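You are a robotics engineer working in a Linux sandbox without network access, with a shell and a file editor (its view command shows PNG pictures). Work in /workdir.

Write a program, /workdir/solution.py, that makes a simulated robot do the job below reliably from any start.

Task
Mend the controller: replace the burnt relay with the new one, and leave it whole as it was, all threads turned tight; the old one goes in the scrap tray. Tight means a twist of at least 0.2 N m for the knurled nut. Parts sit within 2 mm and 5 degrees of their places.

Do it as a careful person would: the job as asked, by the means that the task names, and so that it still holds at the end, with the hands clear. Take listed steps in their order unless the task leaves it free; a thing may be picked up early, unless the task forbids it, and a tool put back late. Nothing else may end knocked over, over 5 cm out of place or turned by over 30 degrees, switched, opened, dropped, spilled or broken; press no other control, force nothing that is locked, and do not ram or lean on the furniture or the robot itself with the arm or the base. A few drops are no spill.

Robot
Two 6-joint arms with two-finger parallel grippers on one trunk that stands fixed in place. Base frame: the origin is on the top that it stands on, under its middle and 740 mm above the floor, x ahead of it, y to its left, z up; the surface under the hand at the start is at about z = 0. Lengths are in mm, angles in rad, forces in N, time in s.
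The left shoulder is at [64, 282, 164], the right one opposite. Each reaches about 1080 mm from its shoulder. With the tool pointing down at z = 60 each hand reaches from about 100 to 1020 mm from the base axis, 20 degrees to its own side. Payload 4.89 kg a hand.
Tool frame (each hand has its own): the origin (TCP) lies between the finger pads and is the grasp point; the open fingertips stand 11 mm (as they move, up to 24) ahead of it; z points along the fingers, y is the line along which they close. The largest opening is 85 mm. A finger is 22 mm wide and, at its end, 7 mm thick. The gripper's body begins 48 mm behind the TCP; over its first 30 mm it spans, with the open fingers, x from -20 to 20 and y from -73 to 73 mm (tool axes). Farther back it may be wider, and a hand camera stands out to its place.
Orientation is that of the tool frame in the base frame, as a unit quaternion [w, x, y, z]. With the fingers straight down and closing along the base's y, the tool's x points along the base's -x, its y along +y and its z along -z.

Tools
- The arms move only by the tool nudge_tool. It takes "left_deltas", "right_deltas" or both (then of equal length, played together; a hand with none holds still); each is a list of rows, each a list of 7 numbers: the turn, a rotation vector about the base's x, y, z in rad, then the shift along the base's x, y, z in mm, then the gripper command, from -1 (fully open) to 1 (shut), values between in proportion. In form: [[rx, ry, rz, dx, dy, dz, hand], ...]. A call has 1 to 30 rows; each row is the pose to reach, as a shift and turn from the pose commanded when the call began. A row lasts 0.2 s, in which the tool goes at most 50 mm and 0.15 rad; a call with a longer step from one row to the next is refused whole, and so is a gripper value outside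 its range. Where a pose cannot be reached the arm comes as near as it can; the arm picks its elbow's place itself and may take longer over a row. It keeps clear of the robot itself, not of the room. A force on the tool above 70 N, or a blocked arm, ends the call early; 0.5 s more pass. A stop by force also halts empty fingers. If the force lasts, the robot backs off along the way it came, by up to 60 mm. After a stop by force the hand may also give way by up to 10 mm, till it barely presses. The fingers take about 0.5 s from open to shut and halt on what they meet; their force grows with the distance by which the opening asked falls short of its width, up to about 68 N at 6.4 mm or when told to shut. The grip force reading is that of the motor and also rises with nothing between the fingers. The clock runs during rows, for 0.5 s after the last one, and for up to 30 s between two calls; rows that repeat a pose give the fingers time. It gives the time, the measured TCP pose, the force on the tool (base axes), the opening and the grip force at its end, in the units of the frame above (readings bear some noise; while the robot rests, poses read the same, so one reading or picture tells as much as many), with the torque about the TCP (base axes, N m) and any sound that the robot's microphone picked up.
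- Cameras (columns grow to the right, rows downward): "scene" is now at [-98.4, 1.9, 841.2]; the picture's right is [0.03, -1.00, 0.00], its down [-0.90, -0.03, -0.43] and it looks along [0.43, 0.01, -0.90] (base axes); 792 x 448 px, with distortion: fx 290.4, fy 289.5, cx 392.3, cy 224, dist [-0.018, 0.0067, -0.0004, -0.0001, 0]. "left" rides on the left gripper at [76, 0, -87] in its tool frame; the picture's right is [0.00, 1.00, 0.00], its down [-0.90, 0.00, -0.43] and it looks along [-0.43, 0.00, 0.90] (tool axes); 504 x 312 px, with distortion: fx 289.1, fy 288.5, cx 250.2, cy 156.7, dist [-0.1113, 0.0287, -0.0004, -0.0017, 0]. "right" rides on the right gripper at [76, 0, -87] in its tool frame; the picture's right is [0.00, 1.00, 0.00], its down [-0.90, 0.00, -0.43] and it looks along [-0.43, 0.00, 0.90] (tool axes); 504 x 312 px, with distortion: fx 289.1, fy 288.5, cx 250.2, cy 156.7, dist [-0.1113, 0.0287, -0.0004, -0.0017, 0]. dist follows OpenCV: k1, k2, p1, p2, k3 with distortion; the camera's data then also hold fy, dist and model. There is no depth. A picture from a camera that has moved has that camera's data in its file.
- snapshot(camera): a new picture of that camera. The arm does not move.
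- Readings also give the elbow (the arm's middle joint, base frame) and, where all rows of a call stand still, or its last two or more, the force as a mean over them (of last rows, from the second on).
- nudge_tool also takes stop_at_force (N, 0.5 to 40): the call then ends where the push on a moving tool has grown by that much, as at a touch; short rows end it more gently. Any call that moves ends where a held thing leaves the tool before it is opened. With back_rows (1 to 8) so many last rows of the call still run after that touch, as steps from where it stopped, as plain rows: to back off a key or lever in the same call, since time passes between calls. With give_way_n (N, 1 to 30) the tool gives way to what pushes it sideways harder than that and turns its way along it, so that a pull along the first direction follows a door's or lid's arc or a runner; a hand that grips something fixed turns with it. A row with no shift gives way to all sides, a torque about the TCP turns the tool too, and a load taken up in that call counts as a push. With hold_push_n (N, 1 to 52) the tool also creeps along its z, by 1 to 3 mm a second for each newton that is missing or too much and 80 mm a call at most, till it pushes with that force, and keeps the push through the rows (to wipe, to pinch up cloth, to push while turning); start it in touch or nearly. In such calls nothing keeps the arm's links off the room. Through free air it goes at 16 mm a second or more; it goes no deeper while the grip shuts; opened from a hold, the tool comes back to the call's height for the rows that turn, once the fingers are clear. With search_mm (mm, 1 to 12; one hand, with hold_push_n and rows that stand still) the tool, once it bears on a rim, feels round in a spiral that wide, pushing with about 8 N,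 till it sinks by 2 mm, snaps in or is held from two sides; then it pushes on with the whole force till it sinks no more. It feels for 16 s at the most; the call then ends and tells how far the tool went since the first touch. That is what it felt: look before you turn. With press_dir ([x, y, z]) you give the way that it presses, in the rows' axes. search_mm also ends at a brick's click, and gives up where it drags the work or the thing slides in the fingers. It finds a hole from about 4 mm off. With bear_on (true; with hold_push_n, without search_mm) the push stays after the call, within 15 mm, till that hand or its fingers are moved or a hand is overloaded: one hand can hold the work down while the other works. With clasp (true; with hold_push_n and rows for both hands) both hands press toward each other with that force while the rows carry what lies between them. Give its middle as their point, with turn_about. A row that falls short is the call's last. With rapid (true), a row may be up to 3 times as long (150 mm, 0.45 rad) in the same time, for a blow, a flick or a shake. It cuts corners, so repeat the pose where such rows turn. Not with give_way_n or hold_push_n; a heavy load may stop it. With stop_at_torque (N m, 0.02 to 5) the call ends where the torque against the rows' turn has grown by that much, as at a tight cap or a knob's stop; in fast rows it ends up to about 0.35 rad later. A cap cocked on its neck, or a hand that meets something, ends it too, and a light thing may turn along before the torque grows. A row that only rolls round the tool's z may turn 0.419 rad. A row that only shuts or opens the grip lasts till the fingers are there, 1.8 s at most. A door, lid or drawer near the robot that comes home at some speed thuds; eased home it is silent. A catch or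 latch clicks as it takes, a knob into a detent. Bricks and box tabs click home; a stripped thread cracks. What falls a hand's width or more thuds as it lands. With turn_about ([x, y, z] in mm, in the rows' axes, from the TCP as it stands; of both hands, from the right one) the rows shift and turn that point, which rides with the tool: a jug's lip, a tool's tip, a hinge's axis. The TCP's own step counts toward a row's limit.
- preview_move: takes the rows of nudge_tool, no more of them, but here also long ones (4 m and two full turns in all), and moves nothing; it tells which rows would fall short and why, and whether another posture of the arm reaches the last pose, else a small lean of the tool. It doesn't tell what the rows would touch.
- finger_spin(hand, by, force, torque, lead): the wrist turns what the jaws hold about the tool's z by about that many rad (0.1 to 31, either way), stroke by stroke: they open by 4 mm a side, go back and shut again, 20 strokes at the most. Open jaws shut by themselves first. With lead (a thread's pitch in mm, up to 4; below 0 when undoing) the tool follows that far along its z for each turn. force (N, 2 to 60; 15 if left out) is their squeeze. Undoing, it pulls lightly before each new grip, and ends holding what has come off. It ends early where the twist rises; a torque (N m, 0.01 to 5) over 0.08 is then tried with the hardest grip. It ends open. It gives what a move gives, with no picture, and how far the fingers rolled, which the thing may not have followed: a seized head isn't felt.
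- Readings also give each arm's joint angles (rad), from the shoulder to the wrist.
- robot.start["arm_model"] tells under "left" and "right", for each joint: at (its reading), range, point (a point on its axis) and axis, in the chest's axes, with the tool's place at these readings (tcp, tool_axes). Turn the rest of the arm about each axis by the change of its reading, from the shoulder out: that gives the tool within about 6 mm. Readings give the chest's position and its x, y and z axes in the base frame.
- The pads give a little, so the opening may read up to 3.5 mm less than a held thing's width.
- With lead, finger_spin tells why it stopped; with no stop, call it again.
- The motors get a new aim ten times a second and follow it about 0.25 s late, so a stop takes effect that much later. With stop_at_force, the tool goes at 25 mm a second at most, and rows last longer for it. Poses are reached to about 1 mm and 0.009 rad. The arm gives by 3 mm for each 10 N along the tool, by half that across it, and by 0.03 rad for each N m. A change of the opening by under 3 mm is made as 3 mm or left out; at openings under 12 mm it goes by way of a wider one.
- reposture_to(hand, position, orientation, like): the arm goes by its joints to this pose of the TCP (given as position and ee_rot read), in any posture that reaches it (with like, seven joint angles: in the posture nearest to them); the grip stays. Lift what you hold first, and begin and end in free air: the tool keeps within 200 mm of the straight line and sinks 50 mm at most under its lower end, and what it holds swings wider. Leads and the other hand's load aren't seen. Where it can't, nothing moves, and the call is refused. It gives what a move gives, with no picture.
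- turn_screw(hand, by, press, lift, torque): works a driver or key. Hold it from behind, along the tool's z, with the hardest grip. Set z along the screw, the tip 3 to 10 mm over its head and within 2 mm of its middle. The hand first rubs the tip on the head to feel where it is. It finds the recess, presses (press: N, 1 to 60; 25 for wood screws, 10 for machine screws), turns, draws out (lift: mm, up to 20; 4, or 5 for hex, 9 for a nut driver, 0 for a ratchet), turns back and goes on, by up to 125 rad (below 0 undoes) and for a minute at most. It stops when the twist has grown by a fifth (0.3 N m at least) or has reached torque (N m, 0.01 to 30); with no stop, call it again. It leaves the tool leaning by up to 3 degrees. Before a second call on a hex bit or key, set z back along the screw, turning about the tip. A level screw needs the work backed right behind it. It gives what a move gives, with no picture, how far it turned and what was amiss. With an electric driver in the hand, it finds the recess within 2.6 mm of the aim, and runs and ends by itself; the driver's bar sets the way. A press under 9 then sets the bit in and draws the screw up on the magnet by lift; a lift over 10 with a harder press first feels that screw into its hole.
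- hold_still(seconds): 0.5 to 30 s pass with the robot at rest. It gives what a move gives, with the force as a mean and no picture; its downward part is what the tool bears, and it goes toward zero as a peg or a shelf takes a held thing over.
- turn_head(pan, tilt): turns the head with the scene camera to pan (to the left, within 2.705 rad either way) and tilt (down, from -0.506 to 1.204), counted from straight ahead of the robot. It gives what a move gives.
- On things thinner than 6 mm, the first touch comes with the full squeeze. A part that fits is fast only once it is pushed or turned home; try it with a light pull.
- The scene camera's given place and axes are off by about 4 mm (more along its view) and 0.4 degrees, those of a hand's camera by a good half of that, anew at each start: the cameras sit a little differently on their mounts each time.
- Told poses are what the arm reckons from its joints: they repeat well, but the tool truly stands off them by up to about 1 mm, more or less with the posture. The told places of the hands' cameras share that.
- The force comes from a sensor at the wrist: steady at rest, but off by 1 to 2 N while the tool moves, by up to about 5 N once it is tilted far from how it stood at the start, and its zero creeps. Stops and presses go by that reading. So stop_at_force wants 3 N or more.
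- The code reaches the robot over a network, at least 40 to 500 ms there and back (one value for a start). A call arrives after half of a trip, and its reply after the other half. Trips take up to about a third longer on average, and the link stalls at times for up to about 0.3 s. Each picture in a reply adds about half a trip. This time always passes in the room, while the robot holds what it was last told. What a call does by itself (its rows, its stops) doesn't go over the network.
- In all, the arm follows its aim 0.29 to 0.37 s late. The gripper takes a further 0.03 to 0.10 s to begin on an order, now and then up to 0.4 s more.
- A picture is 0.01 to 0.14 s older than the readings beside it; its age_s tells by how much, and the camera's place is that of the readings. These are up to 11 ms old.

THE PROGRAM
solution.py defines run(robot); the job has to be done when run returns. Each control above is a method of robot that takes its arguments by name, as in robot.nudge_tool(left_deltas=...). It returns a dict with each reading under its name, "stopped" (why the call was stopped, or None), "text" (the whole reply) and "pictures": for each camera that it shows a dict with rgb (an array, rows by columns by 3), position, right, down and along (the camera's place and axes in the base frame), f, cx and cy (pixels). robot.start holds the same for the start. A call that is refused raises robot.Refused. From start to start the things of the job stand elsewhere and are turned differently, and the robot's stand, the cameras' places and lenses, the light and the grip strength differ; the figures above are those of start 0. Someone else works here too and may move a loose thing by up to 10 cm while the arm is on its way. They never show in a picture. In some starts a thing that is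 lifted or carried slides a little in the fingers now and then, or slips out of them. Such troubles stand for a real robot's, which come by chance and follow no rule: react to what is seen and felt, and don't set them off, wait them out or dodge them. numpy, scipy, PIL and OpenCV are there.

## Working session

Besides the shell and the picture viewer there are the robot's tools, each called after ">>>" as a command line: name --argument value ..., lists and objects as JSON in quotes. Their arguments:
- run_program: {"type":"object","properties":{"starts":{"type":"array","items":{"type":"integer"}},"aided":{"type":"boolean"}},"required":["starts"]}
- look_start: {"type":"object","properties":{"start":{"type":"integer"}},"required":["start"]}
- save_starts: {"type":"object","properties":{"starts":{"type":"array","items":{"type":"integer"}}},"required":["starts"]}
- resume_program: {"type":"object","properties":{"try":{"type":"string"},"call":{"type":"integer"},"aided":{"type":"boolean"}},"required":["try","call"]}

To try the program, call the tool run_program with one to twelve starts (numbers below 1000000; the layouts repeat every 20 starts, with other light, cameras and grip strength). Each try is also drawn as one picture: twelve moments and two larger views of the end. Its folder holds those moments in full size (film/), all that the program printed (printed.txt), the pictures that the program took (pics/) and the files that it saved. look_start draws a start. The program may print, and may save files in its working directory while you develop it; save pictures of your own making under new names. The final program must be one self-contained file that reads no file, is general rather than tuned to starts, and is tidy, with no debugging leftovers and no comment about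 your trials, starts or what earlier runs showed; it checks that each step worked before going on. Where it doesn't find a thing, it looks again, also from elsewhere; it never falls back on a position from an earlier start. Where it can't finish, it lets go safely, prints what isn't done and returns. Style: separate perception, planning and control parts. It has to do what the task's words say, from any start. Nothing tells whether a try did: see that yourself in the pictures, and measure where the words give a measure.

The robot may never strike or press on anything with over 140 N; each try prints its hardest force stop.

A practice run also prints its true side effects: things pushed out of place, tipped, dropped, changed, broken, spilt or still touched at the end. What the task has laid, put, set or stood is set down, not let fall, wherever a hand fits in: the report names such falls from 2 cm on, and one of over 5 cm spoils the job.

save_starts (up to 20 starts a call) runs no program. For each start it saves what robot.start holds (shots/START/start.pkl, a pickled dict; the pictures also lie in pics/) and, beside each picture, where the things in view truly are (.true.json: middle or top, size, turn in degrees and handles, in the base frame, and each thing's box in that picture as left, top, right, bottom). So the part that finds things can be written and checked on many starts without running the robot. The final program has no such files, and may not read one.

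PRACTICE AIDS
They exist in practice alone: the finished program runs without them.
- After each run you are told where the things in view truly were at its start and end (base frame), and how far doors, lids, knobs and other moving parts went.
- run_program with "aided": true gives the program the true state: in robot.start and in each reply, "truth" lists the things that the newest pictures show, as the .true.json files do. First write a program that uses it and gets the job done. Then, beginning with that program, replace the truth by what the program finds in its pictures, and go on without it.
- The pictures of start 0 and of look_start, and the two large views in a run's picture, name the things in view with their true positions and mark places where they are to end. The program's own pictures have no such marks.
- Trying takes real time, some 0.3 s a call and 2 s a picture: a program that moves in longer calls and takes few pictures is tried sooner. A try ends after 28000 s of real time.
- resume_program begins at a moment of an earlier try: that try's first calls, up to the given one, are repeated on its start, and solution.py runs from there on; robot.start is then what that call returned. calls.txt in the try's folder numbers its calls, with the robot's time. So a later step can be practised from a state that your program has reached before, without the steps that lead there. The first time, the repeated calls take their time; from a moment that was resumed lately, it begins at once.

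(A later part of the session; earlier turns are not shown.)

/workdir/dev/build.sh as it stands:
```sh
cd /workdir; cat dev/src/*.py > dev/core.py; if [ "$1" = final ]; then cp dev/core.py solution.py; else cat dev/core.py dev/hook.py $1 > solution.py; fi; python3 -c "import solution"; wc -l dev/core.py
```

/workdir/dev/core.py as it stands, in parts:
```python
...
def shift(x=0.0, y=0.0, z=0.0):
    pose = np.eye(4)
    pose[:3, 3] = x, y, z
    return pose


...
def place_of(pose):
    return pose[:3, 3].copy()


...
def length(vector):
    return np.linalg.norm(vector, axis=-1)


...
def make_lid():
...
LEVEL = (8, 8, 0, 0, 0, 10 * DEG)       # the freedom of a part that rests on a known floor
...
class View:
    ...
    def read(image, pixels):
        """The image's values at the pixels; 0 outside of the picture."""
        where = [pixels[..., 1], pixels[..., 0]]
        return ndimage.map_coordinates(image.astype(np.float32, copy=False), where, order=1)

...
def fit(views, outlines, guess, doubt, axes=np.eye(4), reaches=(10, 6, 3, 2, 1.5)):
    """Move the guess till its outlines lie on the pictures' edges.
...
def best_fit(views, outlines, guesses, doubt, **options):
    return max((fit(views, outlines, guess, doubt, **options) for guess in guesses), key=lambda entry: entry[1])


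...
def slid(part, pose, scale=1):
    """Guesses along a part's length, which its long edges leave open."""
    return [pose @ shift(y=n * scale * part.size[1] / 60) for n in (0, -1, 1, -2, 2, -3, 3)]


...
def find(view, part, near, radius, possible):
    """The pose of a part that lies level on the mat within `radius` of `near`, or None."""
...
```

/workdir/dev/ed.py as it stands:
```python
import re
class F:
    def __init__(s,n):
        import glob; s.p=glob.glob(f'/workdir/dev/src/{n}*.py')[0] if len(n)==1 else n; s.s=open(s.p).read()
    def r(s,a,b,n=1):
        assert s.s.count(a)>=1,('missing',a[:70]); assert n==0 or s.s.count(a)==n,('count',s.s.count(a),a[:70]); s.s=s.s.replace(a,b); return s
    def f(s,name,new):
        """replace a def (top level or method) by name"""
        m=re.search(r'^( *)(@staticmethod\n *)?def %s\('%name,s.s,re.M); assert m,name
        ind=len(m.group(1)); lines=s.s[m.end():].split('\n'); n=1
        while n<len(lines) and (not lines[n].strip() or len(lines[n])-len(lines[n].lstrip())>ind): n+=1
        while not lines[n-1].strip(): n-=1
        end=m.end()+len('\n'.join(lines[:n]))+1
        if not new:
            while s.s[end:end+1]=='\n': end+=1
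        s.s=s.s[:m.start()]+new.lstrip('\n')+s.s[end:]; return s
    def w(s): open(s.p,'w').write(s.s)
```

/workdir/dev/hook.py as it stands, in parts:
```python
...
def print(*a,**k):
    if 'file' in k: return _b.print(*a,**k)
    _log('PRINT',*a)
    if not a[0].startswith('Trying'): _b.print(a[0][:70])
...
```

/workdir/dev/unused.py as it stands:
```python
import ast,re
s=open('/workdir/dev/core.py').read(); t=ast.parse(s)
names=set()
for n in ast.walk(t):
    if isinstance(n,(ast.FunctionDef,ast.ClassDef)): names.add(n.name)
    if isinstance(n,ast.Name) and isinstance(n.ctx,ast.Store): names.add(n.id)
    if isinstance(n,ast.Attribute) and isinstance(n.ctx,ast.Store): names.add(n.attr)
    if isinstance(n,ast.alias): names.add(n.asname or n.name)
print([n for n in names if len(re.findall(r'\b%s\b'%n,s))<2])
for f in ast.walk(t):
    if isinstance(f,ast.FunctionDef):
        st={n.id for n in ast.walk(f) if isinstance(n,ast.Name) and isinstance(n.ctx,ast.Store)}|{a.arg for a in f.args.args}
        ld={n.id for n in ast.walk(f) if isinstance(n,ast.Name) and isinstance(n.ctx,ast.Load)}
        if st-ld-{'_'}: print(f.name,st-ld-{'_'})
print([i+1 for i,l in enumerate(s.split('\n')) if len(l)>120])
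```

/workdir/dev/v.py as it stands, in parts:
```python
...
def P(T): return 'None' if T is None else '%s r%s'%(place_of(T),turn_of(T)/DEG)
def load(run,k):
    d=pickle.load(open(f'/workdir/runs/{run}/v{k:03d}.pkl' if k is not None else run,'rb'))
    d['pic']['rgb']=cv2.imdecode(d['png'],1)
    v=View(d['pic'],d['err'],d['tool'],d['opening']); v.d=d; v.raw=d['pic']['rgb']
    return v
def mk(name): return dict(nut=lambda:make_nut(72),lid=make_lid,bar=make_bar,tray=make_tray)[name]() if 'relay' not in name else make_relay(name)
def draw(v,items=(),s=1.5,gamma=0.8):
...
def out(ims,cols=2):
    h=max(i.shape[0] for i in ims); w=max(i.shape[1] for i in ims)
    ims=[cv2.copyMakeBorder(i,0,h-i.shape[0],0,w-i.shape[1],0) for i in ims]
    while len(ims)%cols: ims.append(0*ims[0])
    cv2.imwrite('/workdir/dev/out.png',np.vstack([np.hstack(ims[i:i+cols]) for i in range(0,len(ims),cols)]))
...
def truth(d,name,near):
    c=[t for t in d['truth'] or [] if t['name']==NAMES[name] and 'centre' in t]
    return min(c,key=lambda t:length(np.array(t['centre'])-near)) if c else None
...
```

```bash
cd /workdir/dev; cat > t31.py <<'EOF'
from v import *
lid=make_lid(); ims=[]
for k,p in ((60,shift(490,566.1,24.5)),(61,shift(490,566.1,24.5)),(62,shift(218.5,60.5,114.8))):
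    v=load('038_start85',k); ims.append(draw(v,[(lid.outlines,p,(255,0,255))],1.5))
    for dy in (-9,-6,-3,0,3):
        q,s=fit([v],lid.outlines,p@shift(y=dy),LEVEL,reaches=(3,2,1.5)); print(k,dy,P(q),round(s,3))
out(ims)
EOF
python t31.py; cd ..;  KEEP=1 W=135 dev/L 038_start86 "TROUBLE the bar does not go" 200 30 | grep -E "measure_base |fit |T new|T hold|TOUCH|TROUBLE" | tail -48
```

```text
60 -9 [490.  559.6  24.5] r[ 0.  0. -0.] 0.988
60 -6 [490.  559.6  24.5] r[ 0.  0. -0.] 0.988
60 -3 [490.  561.6  24.5] r[ 0.  0. -0.] 0.903
60 0 [490.  566.1  24.5] r[ 0.  0. -0.] 0.709
60 3 [490.  566.7  24.5] r[ 0.  0. -0.] 0.702
61 -9 [489.7 559.9  24.5] r[ 0.   0.  -0.1] 0.955
61 -6 [489.7 560.1  24.5] r[ 0.   0.  -0.1] 0.963
61 -3 [489.7 560.2  24.5] r[ 0.   0.  -0.1] 0.968
61 0 [489.7 566.7  24.5] r[ 0.   0.  -0.1] 0.792
61 3 [489.7 566.7  24.5] r[ 0.   0.  -0.1] 0.792
62 -9 [218.6  52.9 114.8] r[ 0.  0. -0.] 0.881
62 -6 [218.6  53.8 114.8] r[ 0.  0. -0.] 0.956
62 -3 [218.6  57.4 114.8] r[ 0.  0. -0.] 0.811
62 0 [218.6  60.4 114.8] r[ 0.  0. -0.] 0.774
62 3 [218.6  66.3 114.8] r[ 0.  0. -0.] 0.7
C 405.3 feel<lower_onto<set_down l [509.8 419.1 75.3] e [0. 0. 0.] F [-0.3 0.6 -2.] w 36.0 TOUCH
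 fit refine [270.5 111.6 63.] r[0. 0. -0.2] 0.87
 T hold-down bar [271.0, 111.0, 63.0] -90.0 0 [58.0, 68.0]
 T hold-down bar [170.0, 119.0, 27.0] -90.0 0 [22.0, 33.0]
C 426.6 feel<lower_onto<set_down l [169.5 120.5 25.6] e [0. 0. 0.] F [-0.1 0.3 1.] w 18.1 TOUCH
 T hold-down bar [170.0, 119.0, 5.0] -90.0 0 [0.0, 10.0]
 fit measure_base [270.5 111. 0.] r[0. 0. -0.2] 0.87
 fit measure_base [270.5 111. 0.] r[0. 0. -0.2] 0.88
C 451.6 feel<lower_onto<base_held_down r [270.4 93.7 44.8] e [0. 0. 0.] F [0.6 -0.2 1.] w 63.1 TOUCH
C 489.9 feel<lower_onto<set_down l [339.5 -76.8 45.2] e [0. 0. 0.] F [1. 0.4 0.2] w 28.0 TOUCH
 fit measure_base [270.6 111.6 0.] r[0. 0. -0.2] 0.86
 T new relay [389.0, 400.0, 17.0] -104.0 0 [0.0, 34.0]
 T new relay [271.0, 112.0, 90.0] -91.0 0 [72.0, 107.0]
C 524.0 feel<press_home<insert l [270.4 111.4 73.6] e [0. 0. 0.] F [-0.7 -0.4 -0.7] w 28.0 TOUCH
 T new relay [270.0, 110.0, 41.0] -90.0 0 [24.0, 58.0]
 fit leave_seated [270.2 111.5 45.] r[0. 0. 0.9] 0.82
 fit measure_base [270.4 111.5 0.] r[0. 0. -0.2] 0.87
 T hold-down bar [271.0, 112.0, 95.0] -90.0 1 [89.0, 101.0]
C 566.3 feel<thread_on_studs<put_back l [271.7 114.4 104.1] e [0. 0. 0.] F [-0.9 0.2 -0.4] w 18.1 TOUCH
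 T hold-down bar [270.0, 111.0, 90.0] -90.0 1 [84.0, 96.0]
C 572.8 feel<thread_on_studs<put_back l [271.7 112.9 102.6] e [0. 0. 0.] F [-0.7 -0.2 0.] w 18.1 TOUCH
 T hold-down bar [272.0, 110.0, 91.0] -90.0 1 [85.0, 96.0]
C 579.3 feel<thread_on_studs<put_back l [270.4 113.8 102.6] e [0. 0. 0.] F [-1.3 0.2 0.5] w 18.1 TOUCH
 T hold-down bar [271.0, 112.0, 91.0] -90.0 1 [86.0, 96.0]
C 586.0 feel<thread_on_studs<put_back l [270. 114.2 103.3] e [0. 0. 0.] F [-0.3 0. 0.3] w 18.1 TOUCH
 T hold-down bar [270.0, 112.0, 91.0] -91.0 1 [86.0, 96.0]
C 592.4 feel<thread_on_studs<put_back l [270.3 114. 103.1] e [0. 0. 0.] F [-1.4 -0.5 0.8] w 18.1 TOUCH
 T hold-down bar [269.0, 111.0, 91.0] -91.0 1 [85.0, 96.0]
C 598.6 feel<thread_on_studs<put_back l [269.2 111.8 103.3] e [0. 0. 0.] F [-0.4 0.3 0.8] w 18.1 TOUCH
 T hold-down bar [270.0, 111.0, 90.0] -90.0 0 [85.0, 95.0]
 T hold-down bar [271.0, 111.0, 90.0] -90.0 3 [81.0, 99.0]
C 613.1 feel<thread_on_studs<put_back l [271.3 113.8 106.7] e [0. 0. 0.] F [-0.6 0.2 0.6] w 18.1 TOUCH
 T hold-down bar [169.0, 119.0, 27.0] -91.0 2 [18.0, 35.0]
C 622.2 feel<lower_onto<set_down l [169.8 121.4 28.1] e [0. 0. 0.] F [-1.1 0.6 -0.2] w 18.1 TOUCH
 T hold-down bar [170.0, 119.0, 5.0] -91.0 0 [0.0, 10.0]
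 fit measure_base [270.6 111.3 0.] r[0. 0. -0.2] 0.81
TROUBLE the bar does not go over the studs
 T hold-down bar [270.0, 111.0, 96.0] -90.0 1 [90.0, 101.0]
 fit leave_seated [270.4 111.7 63.] r[0. 0. -0.3] 0.87
```

View /workdir/dev/out.png

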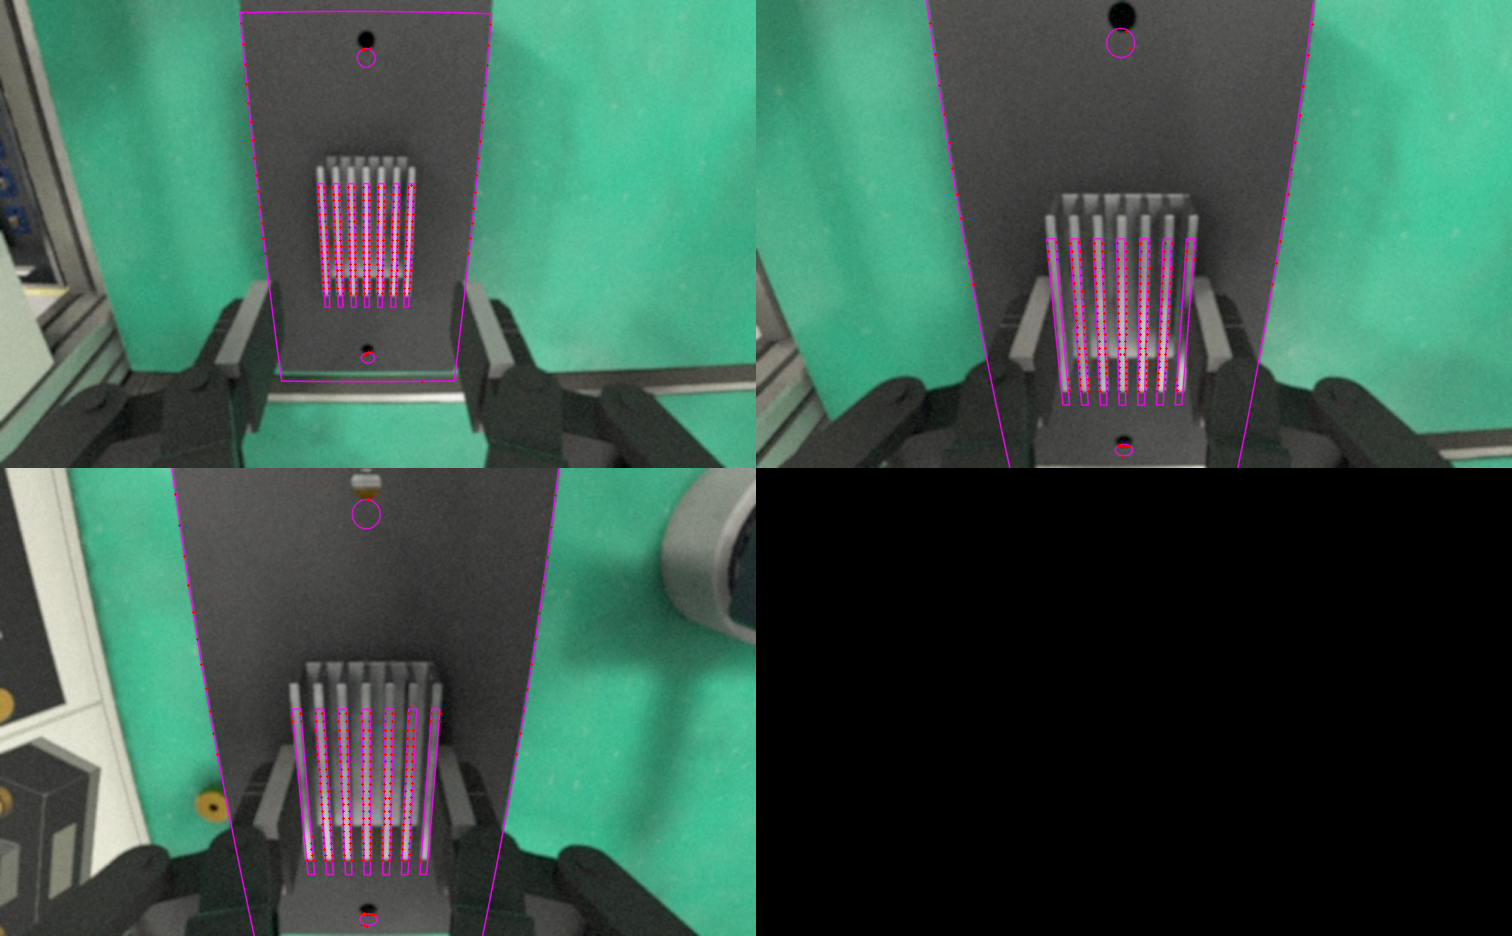

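```bash
cd /workdir; python - <<'EOF'
import glob,re,numpy as np,collections
rows=[];seq=[]
for f in sorted(glob.glob('runs/03[2-8]*/log.txt')):
    L=open(f).read().split('\n'); i=0; cur=None; prev=None
    for l in L:
        m=re.match(r'C \S+ (\S+) (.) \[(.*?)\] e \[(.*?)\]',l)
        if not m: continue
        who=m.group(1); e=np.array(m.group(4).split(),float)
        if who.startswith('travel<put_back'): cur=dict(f=f[5:16],e0=e,n=0,e=None); rows.append(cur)
        if cur and who.startswith('settle<thread_on'):
            cur['n']+=1
            if cur['e'] is None: cur['e']=e
        if cur and who.startswith('feel<thread_on') and 'e2' not in cur: cur['e2']=e
rows=[r for r in rows if 'e2' in r]
n=np.array([(r['n']+1)//2 for r in rows]); e=np.array([r['e'][:2] for r in rows]); e0=np.array([r['e0'][:2] for r in rows]); e2=np.array([r['e2'][:2] for r in rows])
print(collections.Counter(n.tolist()))
d=np.hypot(*e2.T)
for a,b in ((0,.5),(.5,.8),(.8,1.1),(1.1,1.5),(1.5,9)): k=(d>=a)&(d<b); print(a,b,k.sum(),(n[k]>1).sum())
print('rms',e2.std(0),'minus travel',(e2-e0).std(0),'minus settle',(e2-e).std(0),'half',(e2-0.5*e-0.25*e0).std(0))
EOF
```

```text
Counter({1: 81, 3: 6, 5: 3, 2: 2, 4: 2, 17: 1, 8: 1})
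0 0.5 51 7
0.5 0.8 33 4
0.8 1.1 10 2
1.1 1.5 1 1
1.5 9 1 1
rms [0.33597262 0.38282915] minus travel [0.35618908 0.2904065 ] minus settle [0.28094698 0.2559513 ] half [0.25970685 0.23089723]
```

```bash
cd /workdir/dev; cat > e30.py <<'EOF'
from ed import *
F('d').r('''        found.append(best_fit([view], part.outlines, slid(part, pose), LEVEL, reaches=(3, 2, 1.5)))
''','''        for scale in (2, 1):
            pose, share = best_fit([view], part.outlines, slid(part, pose, scale), LEVEL, reaches=(3, 2, 1.5))
        found.append((pose, share))
''').w()
EOF
python e30.py && bash build.sh; cat > t32.py <<'EOF'
from v import *
import re,multiprocessing as mp
C=[]
for log in sorted(glob.glob('/workdir/runs/03[678]*/log.txt')):
    run=log.split('/')[-2]
    for l in open(log):
        if l.startswith('P v'): k=int(l[3:6]); who=l
        m=re.match(r'   find (lid|bar|nut|tray) \[(.*?)\]',l)
        if m and 'left' in who: C.append((run,k,m.group(1),np.array(m.group(2).split(),float)))
def one(c):
    run,k,name,old=c; v=load(run,k); p=find(v,mk(name),old,130,lambda p:length(place_of(p)-old)<40); t=truth(v.d,name,old)
    if p is None: print(c,'none'); return
    if length(place_of(p)-old)>0.7: print(run,k,name,old,place_of(p),t and t['centre'],flush=True)
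print(len(C))
with mp.Pool(2) as P_: P_.map(one,C,1)
EOF
timeout 500 python t32.py
```

```text
2072 dev/core.py
197
037_start57 44 bar [318.7 263.5   5. ] [304.3 271.9   5. ] [288.0, 282.0, 5.0]
038_start85 60 lid [490.  566.1  24.5] [490.  559.6  24.5] [490.0, 560.0, 34.0]
```

```bash
cd /workdir; bash dev/build.sh && python dev/unused.py; awk 'length>120' dev/core.py; python -c "import ast;ast.parse(open('solution.py').read())"; cp -r dev/src dev/src_042
```

```text
2072 dev/core.py
[]
[]
```

>>> run_program --starts '[88,89,90,91,92,93,94,95,96,97,98,73]' --aided true

```text
start 88: the program ran to its end; ended at 761 s after 384 calls; force stops 0; side effects: none; picture: runs/042_start88/film.png
truly, at the start (base frame, mm): finned lid middle [270.0, 60.0, 56.0], turned -90.0 degrees; new relay middle [373.0, 333.0, 14.0], turned -141.0 degrees; knurled nut middle [270.0, 132.0, 78.0], turned -90.0 degrees; knurled nut middle [270.0, -12.0, 78.0], turned -90.0 degrees; scrap tray top [250.0, -171.0, 4.0], turned -99.0 degrees; leaflet middle [546.0, -6.0, 133.0], turned -92.0 degrees; parts bin middle [590.0, -305.0, 35.0], turned -91.0 degrees; heat sink middle [560.0, -306.0, 14.0], turned -91.0 degrees; heat sink middle [619.0, -305.0, 14.0], turned -92.0 degrees; capacitor middle [545.0, -428.0, 23.0], turned -88.0 degrees; capacitor middle [588.0, -429.0, 23.0], turned -87.0 degrees; scrap tray middle [250.0, -171.0, 11.0], turned -99.0 degrees; parts bin middle [590.0, -450.0, 35.0], turned -88.0 degrees; controller base middle [270.0, 60.0, 44.0], turned -90.0 degrees; capacitor middle [547.0, -474.0, 23.0], turned -90.0 degrees; capacitor middle [590.0, -474.0, 23.0], turned -88.0 degrees
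truly, at the end (base frame, mm): finned lid middle [270.0, 60.0, 55.0], turned -90.0 degrees; knurled nut middle [270.0, 132.0, 78.0], turned 134.0 degrees; knurled nut middle [270.0, -12.0, 78.0], turned -149.0 degrees; burnt relay middle [250.0, -170.0, 21.0], turned -90.0 degrees; scrap tray top [250.0, -171.0, 4.0], turned -99.0 degrees; capacitor middle [547.0, -474.0, 23.0], turned -90.0 degrees; capacitor middle [545.0, -428.0, 23.0], turned -88.0 degrees; capacitor middle [590.0, -474.0, 23.0], turned -88.0 degrees; capacitor middle [588.0, -429.0, 23.0], turned -87.0 degrees; parts bin middle [590.0, -450.0, 35.0], turned -88.0 degrees; heat sink middle [560.0, -306.0, 14.0], turned -91.0 degrees; parts bin middle [590.0, -305.0, 35.0], turned -91.0 degrees; heat sink middle [619.0, -305.0, 14.0], turned -92.0 degrees
The relay is replaced and the controller is closed and tight.

start 89: the program ran to its end; ended at 788 s after 385 calls; force stops 0; side effects: none; picture: runs/042_start89/film.png
truly, at the start (base frame, mm): finned lid middle [270.0, 60.0, 56.0], turned -90.0 degrees; new relay middle [329.0, 314.0, 14.0], turned -130.0 degrees; knurled nut middle [270.0, 132.0, 78.0], turned -90.0 degrees; knurled nut middle [270.0, -12.0, 78.0], turned -90.0 degrees; scrap tray top [336.0, -135.0, 4.0], turned -87.0 degrees; leaflet middle [578.0, 159.0, 133.0], turned -86.0 degrees; parts bin middle [590.0, -305.0, 35.0], turned -91.0 degrees; heat sink middle [560.0, -306.0, 14.0], turned -91.0 degrees; heat sink middle [619.0, -305.0, 14.0], turned -92.0 degrees; scrap tray middle [336.0, -135.0, 11.0], turned -87.0 degrees; capacitor middle [545.0, -428.0, 23.0], turned -88.0 degrees; capacitor middle [588.0, -428.0, 23.0],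 turned -87.0 degrees; parts bin middle [590.0, -450.0, 35.0], turned -88.0 degrees; capacitor middle [547.0, -474.0, 23.0], turned -90.0 degrees; capacitor middle [590.0, -473.0, 23.0], turned -88.0 degrees
truly, at the end (base frame, mm): finned lid middle [270.0, 59.0, 55.0], turned -90.0 degrees; knurled nut middle [270.0, 132.0, 78.0], turned -126.0 degrees; knurled nut middle [270.0, -12.0, 78.0], turned -46.0 degrees; burnt relay middle [336.0, -124.0, 21.0], turned -90.0 degrees; scrap tray top [336.0, -135.0, 4.0], turned -87.0 degrees; capacitor middle [547.0, -474.0, 23.0], turned -90.0 degrees; capacitor middle [545.0, -428.0, 23.0], turned -88.0 degrees; capacitor middle [590.0, -473.0, 23.0], turned -88.0 degrees; capacitor middle [588.0, -428.0, 23.0], turned -87.0 degrees; parts bin middle [590.0, -450.0, 35.0], turned -88.0 degrees; heat sink middle [560.0, -306.0, 14.0], turned -91.0 degrees; parts bin middle [590.0, -305.0, 35.0], turned -91.0 degrees; heat sink middle [619.0, -305.0, 14.0], turned -92.0 degrees
The relay is replaced and the controller is closed and tight.

start 90: the program ran to its end; ended at 799 s after 446 calls; force stops 0; side effects: none; picture: runs/042_start90/film.png
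truly, at the start (base frame, mm): finned lid middle [270.0, 60.0, 56.0], turned -90.0 degrees; new relay middle [378.0, 42.0, 14.0], turned -159.0 degrees; knurled nut middle [270.0, 132.0, 78.0], turned -90.0 degrees; knurled nut middle [270.0, -12.0, 78.0], turned -90.0 degrees; scrap tray top [348.0, -167.0, 4.0], turned -107.0 degrees; parts bin middle [590.0, -305.0, 35.0], turned -91.0 degrees; heat sink middle [560.0, -306.0, 14.0], turned -91.0 degrees; heat sink middle [619.0, -305.0, 14.0], turned -92.0 degrees; leaflet middle [554.0, 131.0, 133.0], turned -95.0 degrees; capacitor middle [545.0, -428.0, 23.0], turned -88.0 degrees; capacitor middle [588.0, -429.0, 23.0], turned -87.0 degrees; parts bin middle [590.0, -450.0, 35.0], turned -88.0 degrees; capacitor middle [547.0, -474.0, 23.0], turned -90.0 degrees; capacitor middle [590.0, -474.0, 23.0], turned -88.0 degrees; scrap tray middle [348.0, -167.0, 11.0], turned -107.0 degrees
truly, at the end (base frame, mm): finned lid middle [270.0, 60.0, 55.0], turned -90.0 degrees; knurled nut middle [270.0, 132.0, 78.0], turned 153.0 degrees; knurled nut middle [270.0, -12.0, 78.0], turned -161.0 degrees; burnt relay middle [349.0, -166.0, 21.0], turned -90.0 degrees; scrap tray top [348.0, -167.0, 4.0], turned -107.0 degrees; capacitor middle [547.0, -474.0, 23.0], turned -90.0 degrees; capacitor middle [545.0, -428.0, 23.0], turned -88.0 degrees; capacitor middle [590.0, -474.0, 23.0], turned -88.0 degrees; capacitor middle [588.0, -429.0, 23.0], turned -87.0 degrees; parts bin middle [590.0, -450.0, 35.0], turned -88.0 degrees; heat sink middle [560.0, -306.0, 14.0], turned -91.0 degrees; parts bin middle [590.0, -305.0, 35.0], turned -91.0 degrees; heat sink middle [619.0, -305.0, 14.0], turned -92.0 degrees
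The relay is replaced and the controller is closed and tight.

start 91: the program ran to its end; ended at 946 s after 426 calls; force stops 0; side effects: none; picture: runs/042_start91/film.png
truly, at the start (base frame, mm): finned lid middle [320.0, 110.0, 56.0], turned -90.0 degrees; new relay middle [416.0, 361.0, 14.0], turned -138.0 degrees; knurled nut middle [320.0, 182.0, 78.0], turned -90.0 degrees; knurled nut middle [320.0, 38.0, 78.0], turned -90.0 degrees; scrap tray top [447.0, -108.0, 4.0], turned -90.0 degrees; scrap tray middle [447.0, -108.0, 11.0], turned -90.0 degrees; heat sink middle [610.0, -256.0, 14.0], turned -91.0 degrees; parts bin middle [640.0, -255.0, 35.0], turned -91.0 degrees; heat sink middle [669.0, -255.0, 14.0], turned -92.0 degrees; leaflet middle [610.0, 200.0, 133.0], turned -85.0 degrees; capacitor middle [595.0, -378.0, 23.0], turned -88.0 degrees; controller base middle [320.0, 110.0, 44.0], turned -90.0 degrees; capacitor middle [638.0, -379.0, 23.0], turned -87.0 degrees; parts bin middle [640.0, -400.0, 35.0], turned -88.0 degrees; capacitor middle [597.0, -424.0, 23.0], turned -90.0 degrees; capacitor middle [640.0, -424.0, 23.0], turned -88.0 degrees
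truly, at the end (base frame, mm): finned lid middle [320.0, 110.0, 55.0], turned -90.0 degrees; knurled nut middle [320.0, 182.0, 78.0], turned 76.0 degrees; knurled nut middle [320.0, 38.0, 78.0], turned -62.0 degrees; burnt relay middle [447.0, -107.0, 21.0], turned -90.0 degrees; scrap tray top [447.0, -108.0, 4.0], turned -90.0 degrees; capacitor middle [597.0, -424.0, 23.0], turned -90.0 degrees; capacitor middle [595.0, -378.0, 23.0], turned -88.0 degrees; capacitor middle [640.0, -424.0, 23.0], turned -88.0 degrees; parts bin middle [640.0, -400.0, 35.0], turned -88.0 degrees; capacitor middle [638.0, -379.0, 23.0], turned -87.0 degrees
The relay is replaced and the controller is closed and tight.

start 92: the program ran to its end; ended at 818 s after 418 calls; force stops 0; side effects: none; picture: runs/042_start92/film.png
truly, at the start (base frame, mm): finned lid middle [320.0, 60.0, 56.0], turned -90.0 degrees; new relay middle [347.0, 350.0, 14.0], turned -97.0 degrees; knurled nut middle [320.0, 132.0, 78.0], turned -90.0 degrees; knurled nut middle [320.0, -12.0, 78.0], turned -90.0 degrees; scrap tray top [313.0, -226.0, 4.0], turned -96.0 degrees; leaflet middle [631.0, 81.0, 133.0], turned -89.0 degrees; heat sink middle [610.0, -306.0, 14.0], turned -91.0 degrees; parts bin middle [640.0, -305.0, 35.0], turned -91.0 degrees; heat sink middle [669.0, -305.0, 14.0], turned -92.0 degrees; capacitor middle [595.0, -428.0, 23.0], turned -88.0 degrees; capacitor middle [638.0, -429.0, 23.0], turned -87.0 degrees; controller base middle [320.0, 60.0, 44.0], turned -90.0 degrees; parts bin middle [640.0, -450.0, 35.0], turned -88.0 degrees; capacitor middle [597.0, -474.0, 23.0], turned -90.0 degrees; capacitor middle [640.0, -474.0, 23.0],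 turned -88.0 degrees; scrap tray middle [313.0, -226.0, 11.0], turned -96.0 degrees
truly, at the end (base frame, mm): finned lid middle [319.0, 60.0, 55.0], turned -90.0 degrees; knurled nut middle [320.0, 132.0, 78.0], turned -16.0 degrees; knurled nut middle [320.0, -12.0, 78.0], turned -17.0 degrees; burnt relay middle [313.0, -226.0, 21.0], turned -90.0 degrees; scrap tray top [313.0, -226.0, 4.0], turned -96.0 degrees; capacitor middle [597.0, -474.0, 23.0], turned -90.0 degrees; capacitor middle [595.0, -428.0, 23.0], turned -88.0 degrees; capacitor middle [640.0, -474.0, 23.0], turned -88.0 degrees; capacitor middle [638.0, -429.0, 23.0], turned -87.0 degrees; parts bin middle [640.0, -450.0, 35.0], turned -88.0 degrees; heat sink middle [610.0, -306.0, 14.0], turned -91.0 degrees; parts bin middle [640.0, -305.0, 35.0], turned -91.0 degrees
The relay is replaced and the controller is closed and tight.

start 93: the program ran to its end; ended at 742 s after 405 calls; force stops 0; side effects: none; picture: runs/042_start93/film.png
truly, at the start (base frame, mm): finned lid middle [320.0, 110.0, 56.0], turned -90.0 degrees; new relay middle [412.0, 199.0, 14.0], turned 143.0 degrees; knurled nut middle [320.0, 182.0, 78.0], turned -90.0 degrees; knurled nut middle [320.0, 38.0, 78.0], turned -90.0 degrees; scrap tray top [344.0, -120.0, 4.0], turned -75.0 degrees; leaflet middle [597.0, 206.0, 133.0], turned -82.0 degrees; heat sink middle [610.0, -256.0, 14.0], turned -91.0 degrees; parts bin middle [640.0, -255.0, 35.0], turned -91.0 degrees; heat sink middle [669.0, -255.0, 14.0], turned -92.0 degrees; scrap tray middle [344.0, -120.0, 11.0], turned -75.0 degrees; capacitor middle [595.0, -378.0, 23.0], turned -88.0 degrees; capacitor middle [638.0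, -379.0, 23.0], turned -87.0 degrees; parts bin middle [640.0, -400.0, 35.0], turned -88.0 degrees; controller base middle [320.0, 110.0, 44.0], turned -90.0 degrees; capacitor middle [597.0, -424.0, 23.0], turned -90.0 degrees; capacitor middle [640.0, -424.0, 23.0], turned -88.0 degrees
truly, at the end (base frame, mm): finned lid middle [320.0, 110.0, 55.0], turned -90.0 degrees; knurled nut middle [320.0, 182.0, 78.0], turned 40.0 degrees; knurled nut middle [320.0, 38.0, 78.0], turned -33.0 degrees; burnt relay middle [343.0, -120.0, 21.0], turned -90.0 degrees; scrap tray top [344.0, -120.0, 4.0], turned -75.0 degrees; capacitor middle [597.0, -424.0, 23.0], turned -90.0 degrees; capacitor middle [595.0, -378.0, 23.0], turned -88.0 degrees; capacitor middle [640.0, -424.0, 23.0], turned -88.0 degrees; parts bin middle [640.0, -400.0, 35.0], turned -88.0 degrees; capacitor middle [638.0, -379.0, 23.0], turned -87.0 degrees; leaflet middle [597.0, 206.0, 133.0], turned -82.0 degrees
The relay is replaced and the controller is closed and tight.

start 94: the program ran to its end; ended at 834 s after 441 calls; force stops 0; side effects: none; picture: runs/042_start94/film.png
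truly, at the start (base frame, mm): finned lid middle [220.0, 110.0, 56.0], turned -90.0 degrees; new relay middle [93.0, 168.0, 14.0], turned 162.0 degrees; knurled nut middle [220.0, 182.0, 78.0], turned -90.0 degrees; knurled nut middle [220.0, 38.0, 78.0], turned -90.0 degrees; scrap tray top [347.0, -118.0, 4.0], turned -117.0 degrees; leaflet middle [503.0, 204.0, 133.0], turned -95.0 degrees; parts bin middle [540.0, -255.0, 35.0], turned -91.0 degrees; heat sink middle [569.0, -255.0, 14.0], turned -92.0 degrees; heat sink middle [510.0, -256.0, 14.0], turned -91.0 degrees; scrap tray middle [347.0, -118.0, 11.0], turned -117.0 degrees; capacitor middle [538.0, -379.0, 23.0], turned -87.0 degrees; capacitor middle [495.0, -378.0, 23.0], turned -88.0 degrees; parts bin middle [540.0, -400.0, 35.0], turned -88.0 degrees; capacitor middle [540.0, -424.0, 23.0], turned -88.0 degrees; capacitor middle [497.0, -424.0, 23.0], turned -90.0 degrees
truly, at the end (base frame, mm): finned lid middle [219.0, 109.0, 55.0], turned -90.0 degrees; knurled nut middle [220.0, 182.0, 78.0], turned -177.0 degrees; knurled nut middle [220.0, 38.0, 78.0], turned -159.0 degrees; burnt relay middle [347.0, -117.0, 21.0], turned -90.0 degrees; scrap tray top [347.0, -118.0, 4.0], turned -117.0 degrees; capacitor middle [497.0, -424.0, 23.0], turned -90.0 degrees; capacitor middle [540.0, -424.0, 23.0], turned -88.0 degrees; capacitor middle [495.0, -378.0, 23.0], turned -88.0 degrees; parts bin middle [540.0, -400.0, 35.0], turned -88.0 degrees; capacitor middle [538.0, -379.0, 23.0], turned -87.0 degrees; leaflet middle [503.0, 204.0, 133.0], turned -95.0 degrees; heat sink middle [510.0, -256.0, 14.0], turned -91.0 degrees; parts bin middle [540.0, -255.0, 35.0], turned -91.0 degrees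; heat sink middle [569.0, -255.0, 14.0], turned -92.0 degrees
The relay is replaced and the controller is closed and tight.

start 95: the program ran to its end; ended at 1004 s after 585 calls; force stops 0; side effects: none; picture: runs/042_start95/film.png
truly, at the start (base frame, mm): finned lid middle [270.0, 110.0, 56.0], turned -90.0 degrees; new relay middle [164.0, 70.0, 14.0], turned -18.0 degrees; knurled nut middle [270.0, 182.0, 78.0], turned -90.0 degrees; knurled nut middle [270.0, 38.0, 78.0], turned -90.0 degrees; scrap tray top [361.0, -173.0, 4.0], turned -123.0 degrees; leaflet middle [567.0, 112.0, 133.0], turned -93.0 degrees; parts bin middle [590.0, -255.0, 35.0], turned -91.0 degrees; heat sink middle [560.0, -256.0, 14.0], turned -91.0 degrees; heat sink middle [619.0, -255.0, 14.0], turned -92.0 degrees; scrap tray middle [361.0, -173.0, 11.0], turned -123.0 degrees; capacitor middle [545.0, -378.0, 23.0], turned -88.0 degrees; capacitor middle [588.0, -379.0, 23.0], turned -87.0 degrees; parts bin middle [590.0, -400.0, 35.0], turned -88.0 degrees; controller base middle [270.0, 110.0, 44.0], turned -90.0 degrees; capacitor middle [547.0, -424.0, 23.0], turned -90.0 degrees; capacitor middle [590.0, -424.0, 23.0], turned -88.0 degrees
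truly, at the end (base frame, mm): finned lid middle [271.0, 111.0, 55.0], turned -90.0 degrees; knurled nut middle [270.0, 182.0, 78.0], turned 132.0 degrees; knurled nut middle [270.0, 38.0, 78.0], turned -34.0 degrees; burnt relay middle [360.0, -171.0, 21.0], turned -90.0 degrees; scrap tray top [361.0, -173.0, 4.0], turned -123.0 degrees; capacitor middle [547.0, -424.0, 23.0], turned -90.0 degrees; capacitor middle [545.0, -378.0, 23.0], turned -88.0 degrees; capacitor middle [590.0, -424.0, 23.0], turned -88.0 degrees; parts bin middle [590.0, -400.0, 35.0], turned -88.0 degrees; capacitor middle [588.0, -379.0, 23.0], turned -87.0 degrees; heat sink middle [560.0, -256.0, 14.0], turned -91.0 degrees
The relay is replaced and the controller is closed and tight.

start 96: the program ran to its end; ended at 736 s after 409 calls; force stops 0; side effects: none; picture: runs/042_start96/film.png
truly, at the start (base frame, mm): finned lid middle [320.0, 110.0, 56.0], turned -90.0 degrees; new relay middle [200.0, 159.0, 14.0], turned -138.0 degrees; knurled nut middle [320.0, 182.0, 78.0], turned -90.0 degrees; knurled nut middle [320.0, 38.0, 78.0], turned -90.0 degrees; scrap tray top [429.0, -94.0, 4.0], turned -81.0 degrees; scrap tray middle [429.0, -94.0, 11.0], turned -81.0 degrees; heat sink middle [610.0, -256.0, 14.0], turned -91.0 degrees; parts bin middle [640.0, -255.0, 35.0], turned -91.0 degrees; leaflet middle [620.0, 103.0, 133.0], turned -95.0 degrees; heat sink middle [669.0, -255.0, 14.0], turned -92.0 degrees; capacitor middle [595.0, -378.0, 23.0], turned -88.0 degrees; capacitor middle [638.0, -379.0, 23.0], turned -87.0 degrees; parts bin middle [640.0, -400.0, 35.0], turned -88.0 degrees; capacitor middle [597.0, -424.0, 23.0], turned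 -90.0 degrees; capacitor middle [640.0, -424.0, 23.0], turned -88.0 degrees; controller base middle [320.0, 110.0, 44.0], turned -90.0 degrees
truly, at the end (base frame, mm): finned lid middle [320.0, 110.0, 55.0], turned -90.0 degrees; knurled nut middle [320.0, 182.0, 78.0], turned -13.0 degrees; knurled nut middle [320.0, 38.0, 78.0], turned -35.0 degrees; burnt relay middle [428.0, -94.0, 21.0], turned -90.0 degrees; scrap tray top [429.0, -94.0, 4.0], turned -81.0 degrees; capacitor middle [597.0, -424.0, 23.0], turned -90.0 degrees; capacitor middle [595.0, -378.0, 23.0], turned -88.0 degrees; capacitor middle [640.0, -424.0, 23.0], turned -88.0 degrees; parts bin middle [640.0, -400.0, 35.0], turned -88.0 degrees; capacitor middle [638.0, -379.0, 23.0], turned -87.0 degrees
The relay is replaced and the controller is closed and tight.

start 97: the program ran to its end; ended at 823 s after 405 calls; force stops 0; side effects: none; picture: runs/042_start97/film.png
truly, at the start (base frame, mm): finned lid middle [320.0, 110.0, 56.0], turned -90.0 degrees; new relay middle [414.0, 236.0, 14.0], turned 144.0 degrees; knurled nut middle [320.0, 182.0, 78.0], turned -90.0 degrees; knurled nut middle [320.0, 38.0, 78.0], turned -90.0 degrees; scrap tray top [396.0, -141.0, 4.0], turned -58.0 degrees; parts bin middle [640.0, -255.0, 35.0], turned -91.0 degrees; heat sink middle [610.0, -256.0, 14.0], turned -91.0 degrees; leaflet middle [587.0, 63.0, 133.0], turned -91.0 degrees; heat sink middle [669.0, -255.0, 14.0], turned -92.0 degrees; scrap tray middle [396.0, -141.0, 11.0], turned -58.0 degrees; capacitor middle [595.0, -378.0, 23.0], turned -88.0 degrees; capacitor middle [638.0, -379.0, 23.0], turned -87.0 degrees; parts bin middle [640.0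, -400.0, 35.0], turned -88.0 degrees; capacitor middle [597.0, -424.0, 23.0], turned -90.0 degrees; capacitor middle [640.0, -424.0, 23.0], turned -88.0 degrees
truly, at the end (base frame, mm): finned lid middle [319.0, 110.0, 55.0], turned -90.0 degrees; knurled nut middle [320.0, 182.0, 78.0], turned -125.0 degrees; knurled nut middle [320.0, 38.0, 78.0], turned -64.0 degrees; burnt relay middle [396.0, -141.0, 21.0], turned -90.0 degrees; scrap tray top [396.0, -141.0, 4.0], turned -58.0 degrees; capacitor middle [597.0, -424.0, 23.0], turned -90.0 degrees; capacitor middle [595.0, -378.0, 23.0], turned -88.0 degrees; capacitor middle [640.0, -424.0, 23.0], turned -88.0 degrees; parts bin middle [640.0, -400.0, 35.0], turned -88.0 degrees; capacitor middle [638.0, -379.0, 23.0], turned -87.0 degrees
The relay is replaced and the controller is closed and tight.

start 98: the program ran to its end; ended at 754 s after 402 calls; force stops 0; side effects: none; picture: runs/042_start98/film.png
truly, at the start (base frame, mm): finned lid middle [270.0, 10.0, 56.0], turned -90.0 degrees; new relay middle [379.0, 95.0, 14.0], turned 175.0 degrees; knurled nut middle [270.0, 82.0, 78.0], turned -90.0 degrees; knurled nut middle [270.0, -62.0, 78.0], turned -90.0 degrees; scrap tray top [346.0, -263.0, 4.0], turned -63.0 degrees; leaflet middle [547.0, 73.0, 133.0], turned -87.0 degrees; parts bin middle [590.0, -355.0, 35.0], turned -91.0 degrees; capacitor middle [588.0, -478.0, 23.0], turned -87.0 degrees; parts bin middle [590.0, -500.0, 35.0], turned -88.0 degrees; capacitor middle [545.0, -478.0, 23.0], turned -88.0 degrees; heat sink middle [619.0, -355.0, 14.0], turned -92.0 degrees; heat sink middle [560.0, -356.0, 14.0], turned -91.0 degrees; capacitor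 middle [590.0, -523.0, 23.0], turned -88.0 degrees; capacitor middle [547.0, -524.0, 23.0], turned -90.0 degrees; controller base middle [270.0, 10.0, 44.0], turned -90.0 degrees
truly, at the end (base frame, mm): finned lid middle [270.0, 10.0, 55.0], turned -90.0 degrees; knurled nut middle [270.0, 82.0, 78.0], turned 143.0 degrees; knurled nut middle [270.0, -62.0, 78.0], turned -165.0 degrees; burnt relay middle [346.0, -263.0, 21.0], turned -90.0 degrees; scrap tray top [346.0, -263.0, 4.0], turned -63.0 degrees; capacitor middle [547.0, -524.0, 23.0], turned -90.0 degrees; capacitor middle [545.0, -478.0, 23.0], turned -88.0 degrees; capacitor middle [590.0, -523.0, 23.0], turned -88.0 degrees; capacitor middle [588.0, -478.0, 23.0], turned -87.0 degrees; parts bin middle [590.0, -500.0, 35.0], turned -88.0 degrees; heat sink middle [560.0, -356.0, 14.0], turned -91.0 degrees; parts bin middle [590.0, -355.0, 35.0], turned -91.0 degrees; heat sink middle [619.0, -355.0, 14.0], turned -92.0 degrees; scrap tray middle [346.0, -263.0, 11.0], turned -63.0 degrees
The relay is replaced and the controller is closed and tight.

start 73: the program ran to its end; ended at 857 s after 421 calls; force stops 0; side effects: none; picture: runs/042_start73/film.png
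truly, at the start (base frame, mm): finned lid middle [320.0, 110.0, 56.0], turned -90.0 degrees; new relay middle [412.0, 199.0, 14.0], turned 143.0 degrees; knurled nut middle [320.0, 182.0, 78.0], turned -90.0 degrees; knurled nut middle [320.0, 38.0, 78.0], turned -90.0 degrees; scrap tray top [344.0, -120.0, 4.0], turned -75.0 degrees; leaflet middle [597.0, 206.0, 133.0], turned -82.0 degrees; heat sink middle [610.0, -256.0, 14.0], turned -91.0 degrees; parts bin middle [640.0, -255.0, 35.0], turned -91.0 degrees; heat sink middle [669.0, -255.0, 14.0], turned -92.0 degrees; scrap tray middle [344.0, -120.0, 11.0], turned -75.0 degrees; capacitor middle [595.0, -378.0, 23.0], turned -88.0 degrees; capacitor middle [638.0, -378.0, 23.0], turned -87.0 degrees; parts bin middle [640.0, -400.0, 35.0], turned -88.0 degrees; capacitor middle [597.0, -424.0, 23.0], turned -90.0 degrees; capacitor middle [640.0, -423.0, 23.0], turned -88.0 degrees; controller base middle [320.0, 110.0, 44.0], turned -90.0 degrees
truly, at the end (base frame, mm): finned lid middle [320.0, 109.0, 55.0], turned -90.0 degrees; knurled nut middle [320.0, 182.0, 78.0], turned -15.0 degrees; knurled nut middle [320.0, 38.0, 78.0], turned -63.0 degrees; burnt relay middle [344.0, -120.0, 21.0], turned -90.0 degrees; scrap tray top [344.0, -120.0, 4.0], turned -75.0 degrees; capacitor middle [597.0, -424.0, 23.0], turned -90.0 degrees; capacitor middle [595.0, -378.0, 23.0], turned -88.0 degrees; capacitor middle [640.0, -423.0, 23.0], turned -88.0 degrees; parts bin middle [640.0, -400.0, 35.0], turned -88.0 degrees; capacitor middle [638.0, -378.0, 23.0], turned -87.0 degrees; leaflet middle [597.0, 206.0, 133.0], turned -82.0 degrees
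The relay is replaced and the controller is closed and tight.
```

```bash
cd /workdir; dev/S 042; dev/V 042; grep -h "torque asked" runs/042_start9[0-2]/log.txt | cut -c1-220
```

```text
start73: 
start88: 
start89: 
start90: fingers did not get nut
start91: 
start92: 
start93: 
start94: fingers did not get nut
start95: lid slipped @feel<lift<take_off 270,112,138; new relay slipped @travel<insert<plug_in_new_relay 361,178,114; fingers met something on way to bar x3
start96: 
start97: 
start98: 
042_start73 | [320.0, 110.0, 41.0] -90.0 0 [24.0, 58.0] | [320.0, 109.0, 63.0] -90.0 0 [58.0, 68.0] | 2 | 21
042_start88 | [270.0, 60.0, 41.0] -90.0 0 [24.0, 58.0] | [270.0, 61.0, 95.0] -90.0 0 [90.0, 100.0] | 2 | 11
042_start89 | [270.0, 60.0, 41.0] -90.0 0 [24.0, 58.0] | [270.0, 60.0, 95.0] -90.0 0 [90.0, 100.0] | 2 | 11
042_start90 | [270.0, 60.0, 41.0] -90.0 0 [24.0, 58.0] | [271.0, 59.0, 63.0] -90.0 0 [58.0, 68.0] | 2 | 18
042_start91 | [320.0, 110.0, 41.0] -90.0 0 [24.0, 58.0] | [320.0, 111.0, 63.0] -90.0 0 [58.0, 68.0] | 2 | 12
042_start92 | [320.0, 60.0, 41.0] -90.0 0 [24.0, 58.0] | [320.0, 61.0, 63.0] -90.0 0 [58.0, 68.0] | 2 | 11
042_start93 | [320.0, 110.0, 41.0] -90.0 0 [24.0, 58.0] | [320.0, 110.0, 95.0] -90.0 0 [90.0, 100.0 | 2 | 12
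042_start94 | [220.0, 110.0, 41.0] -90.0 0 [24.0, 58.0] | [220.0, 109.0, 63.0] -90.0 0 [58.0, 68.0] | 2 | 19
042_start95 | [270.0, 110.0, 41.0] -90.0 0 [24.0, 58.0] | [270.0, 111.0, 94.0] -90.0 0 [89.0, 100.0 | 2 | 88
042_start96 | [320.0, 110.0, 41.0] -90.0 0 [24.0, 58.0] | [320.0, 110.0, 95.0] -90.0 0 [90.0, 100.0 | 2 | 12
042_start97 | [320.0, 110.0, 41.0] -90.0 0 [24.0, 58.0] | [319.0, 110.0, 95.0] -90.0 0 [90.0, 100.0 | 2 | 13
042_start98 | [270.0, 10.0, 41.0] -90.0 0 [24.0, 58.0] | [270.0, 11.0, 63.0] -90.0 0 [58.0, 68.0] | 2 | 12
C 634.3 screw_on l [269.8 131.6  97.4] e [0. 0. 0.] F [-0.3  1.6  0.7] w 37.9 fingers rolled: 0.0 | strokes: 2 | stopped: the twist at the wrist rose to the torque asked for
C 787.1 screw_on l [270.4 -12.4  96.6] e [0. 0. 0.] F [-0.3  0.7  0.8] w 37.7 fingers rolled: 0.0 | strokes: 2 | stopped: the twist at the wrist rose to the torque asked for
C 809.4 screw_on l [319.8 182.4  96.7] e [0. 0. 0.] F [ 0.5 -0.7 -1.1] w 38.1 fingers rolled: 0.087 | strokes: 2 | stopped: the twist at the wrist rose to the torque asked for
C 929.9 screw_on l [320.6  38.   96.3] e [0. 0. 0.] F [ 0.4 -0.5 -0.8] w 38.1 fingers rolled: 0.122 | strokes: 2 | stopped: the twist at the wrist rose to the torque asked for
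C 694.5 screw_on l [319.1 132.9  98.2] e [0. 0. 0.] F [ 0.3  0.  -0.4] w 38.0 fingers rolled: 0.401 | strokes: 2 | stopped: the twist at the wrist rose to the torque asked for
C 803.5 screw_on l [319.3 -12.   96.5] e [0. 0. 0.] F [ 0.2  0.2 -0.1] w 38.8 fingers rolled: 0.14 | strokes: 2 | stopped: the twist at the wrist rose to the torque asked for
```

```bash
cd /workdir; tail -12 runs/042_start90/log.txt | cut -c1-150; grep -n -A3 finger_spin runs/042_start90/calls.txt | tail -4; cat > solution.py <<'EOF'
import numpy as np
def run(robot):
    g=lambda w:1-2*w/85
    def mv(rows): return robot.nudge_tool(left_deltas=rows)
    def yaw(): return [x['yaw'] for x in robot.snapshot(camera='left')['truth'] if x['name']=='knurled nut']
    for n,sign in enumerate((-1,-1)):
        r=mv([[0,0,0,0,0,-z,g(38)] for z in (15,30,40,45,45,45)]); m0=r['left_moment'][2]
        print('at',r['left_position'],yaw())
        r=mv([[0,0,0,0,0,0,1]]); print('shut',r['left_moment'][2]-m0,r['left_finger_force'],yaw())
        for k in range(12):
            r=mv([[0,0,sign*0.01,0,0,0,1]]*3); print(k,round(r['left_moment'][2]-m0,2),r['left_joint angles'][-1],yaw())
            if abs(r['left_moment'][2]-m0)>0.5: break
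        mv([[0,0,0,0,0,0,g(38)]]); mv([[0,0,0,0,0,z,g(38)] for z in (15,30,45,45)])
        if n==0: mv([[0,0,0,-0.5,y,0,g(38)] for y in (30,60,90,120,144,144)])
EOF
```

```text
   T finned lid [270.0, 60.0, 55.0] -90.0 0 [22.0, 89.0]
   T knurled nut [270.0, -12.0, 78.0] -161.0 0 [71.0, 85.0]
   fit refine [270.6 -12.3  78. ] r[0.  0.  0.1] 0.98
STEP inspect 788.5 cpu 18
C 791.3 travel<look_over<scrap_burnt_relay l [ 341.2 -153.   169.3] e [-0.3  0.2 -0.7] F [-0.4  0.9  0.9] w 84.7 
P v067 left look_over<scrap_burnt_relay<inspect
C 795.4 travel<inspect l [270.5  59.8 199.8] e [-0.2  0.1 -0.2] F [-0.3  0.8  0.7] w 84.7 
P v068 left inspect
   fit inspect [270.  60.   0.] r[0.  0.  0.1] 0.98
PRINT The relay is replaced and the controller is closed and tight.
C 799.3 travel<rest<withdraw l [429.8 519.9 349.7] e [-0.2 -0.1 -0.3] F [-0.3  1.2  0.3] w 84.7 
END 799.3
438:438 787.1 s finger_spin
439-439 788.5 s nudge_tool
440-440 788.5 s snapshot
441-441 789.0 s preview_move
```

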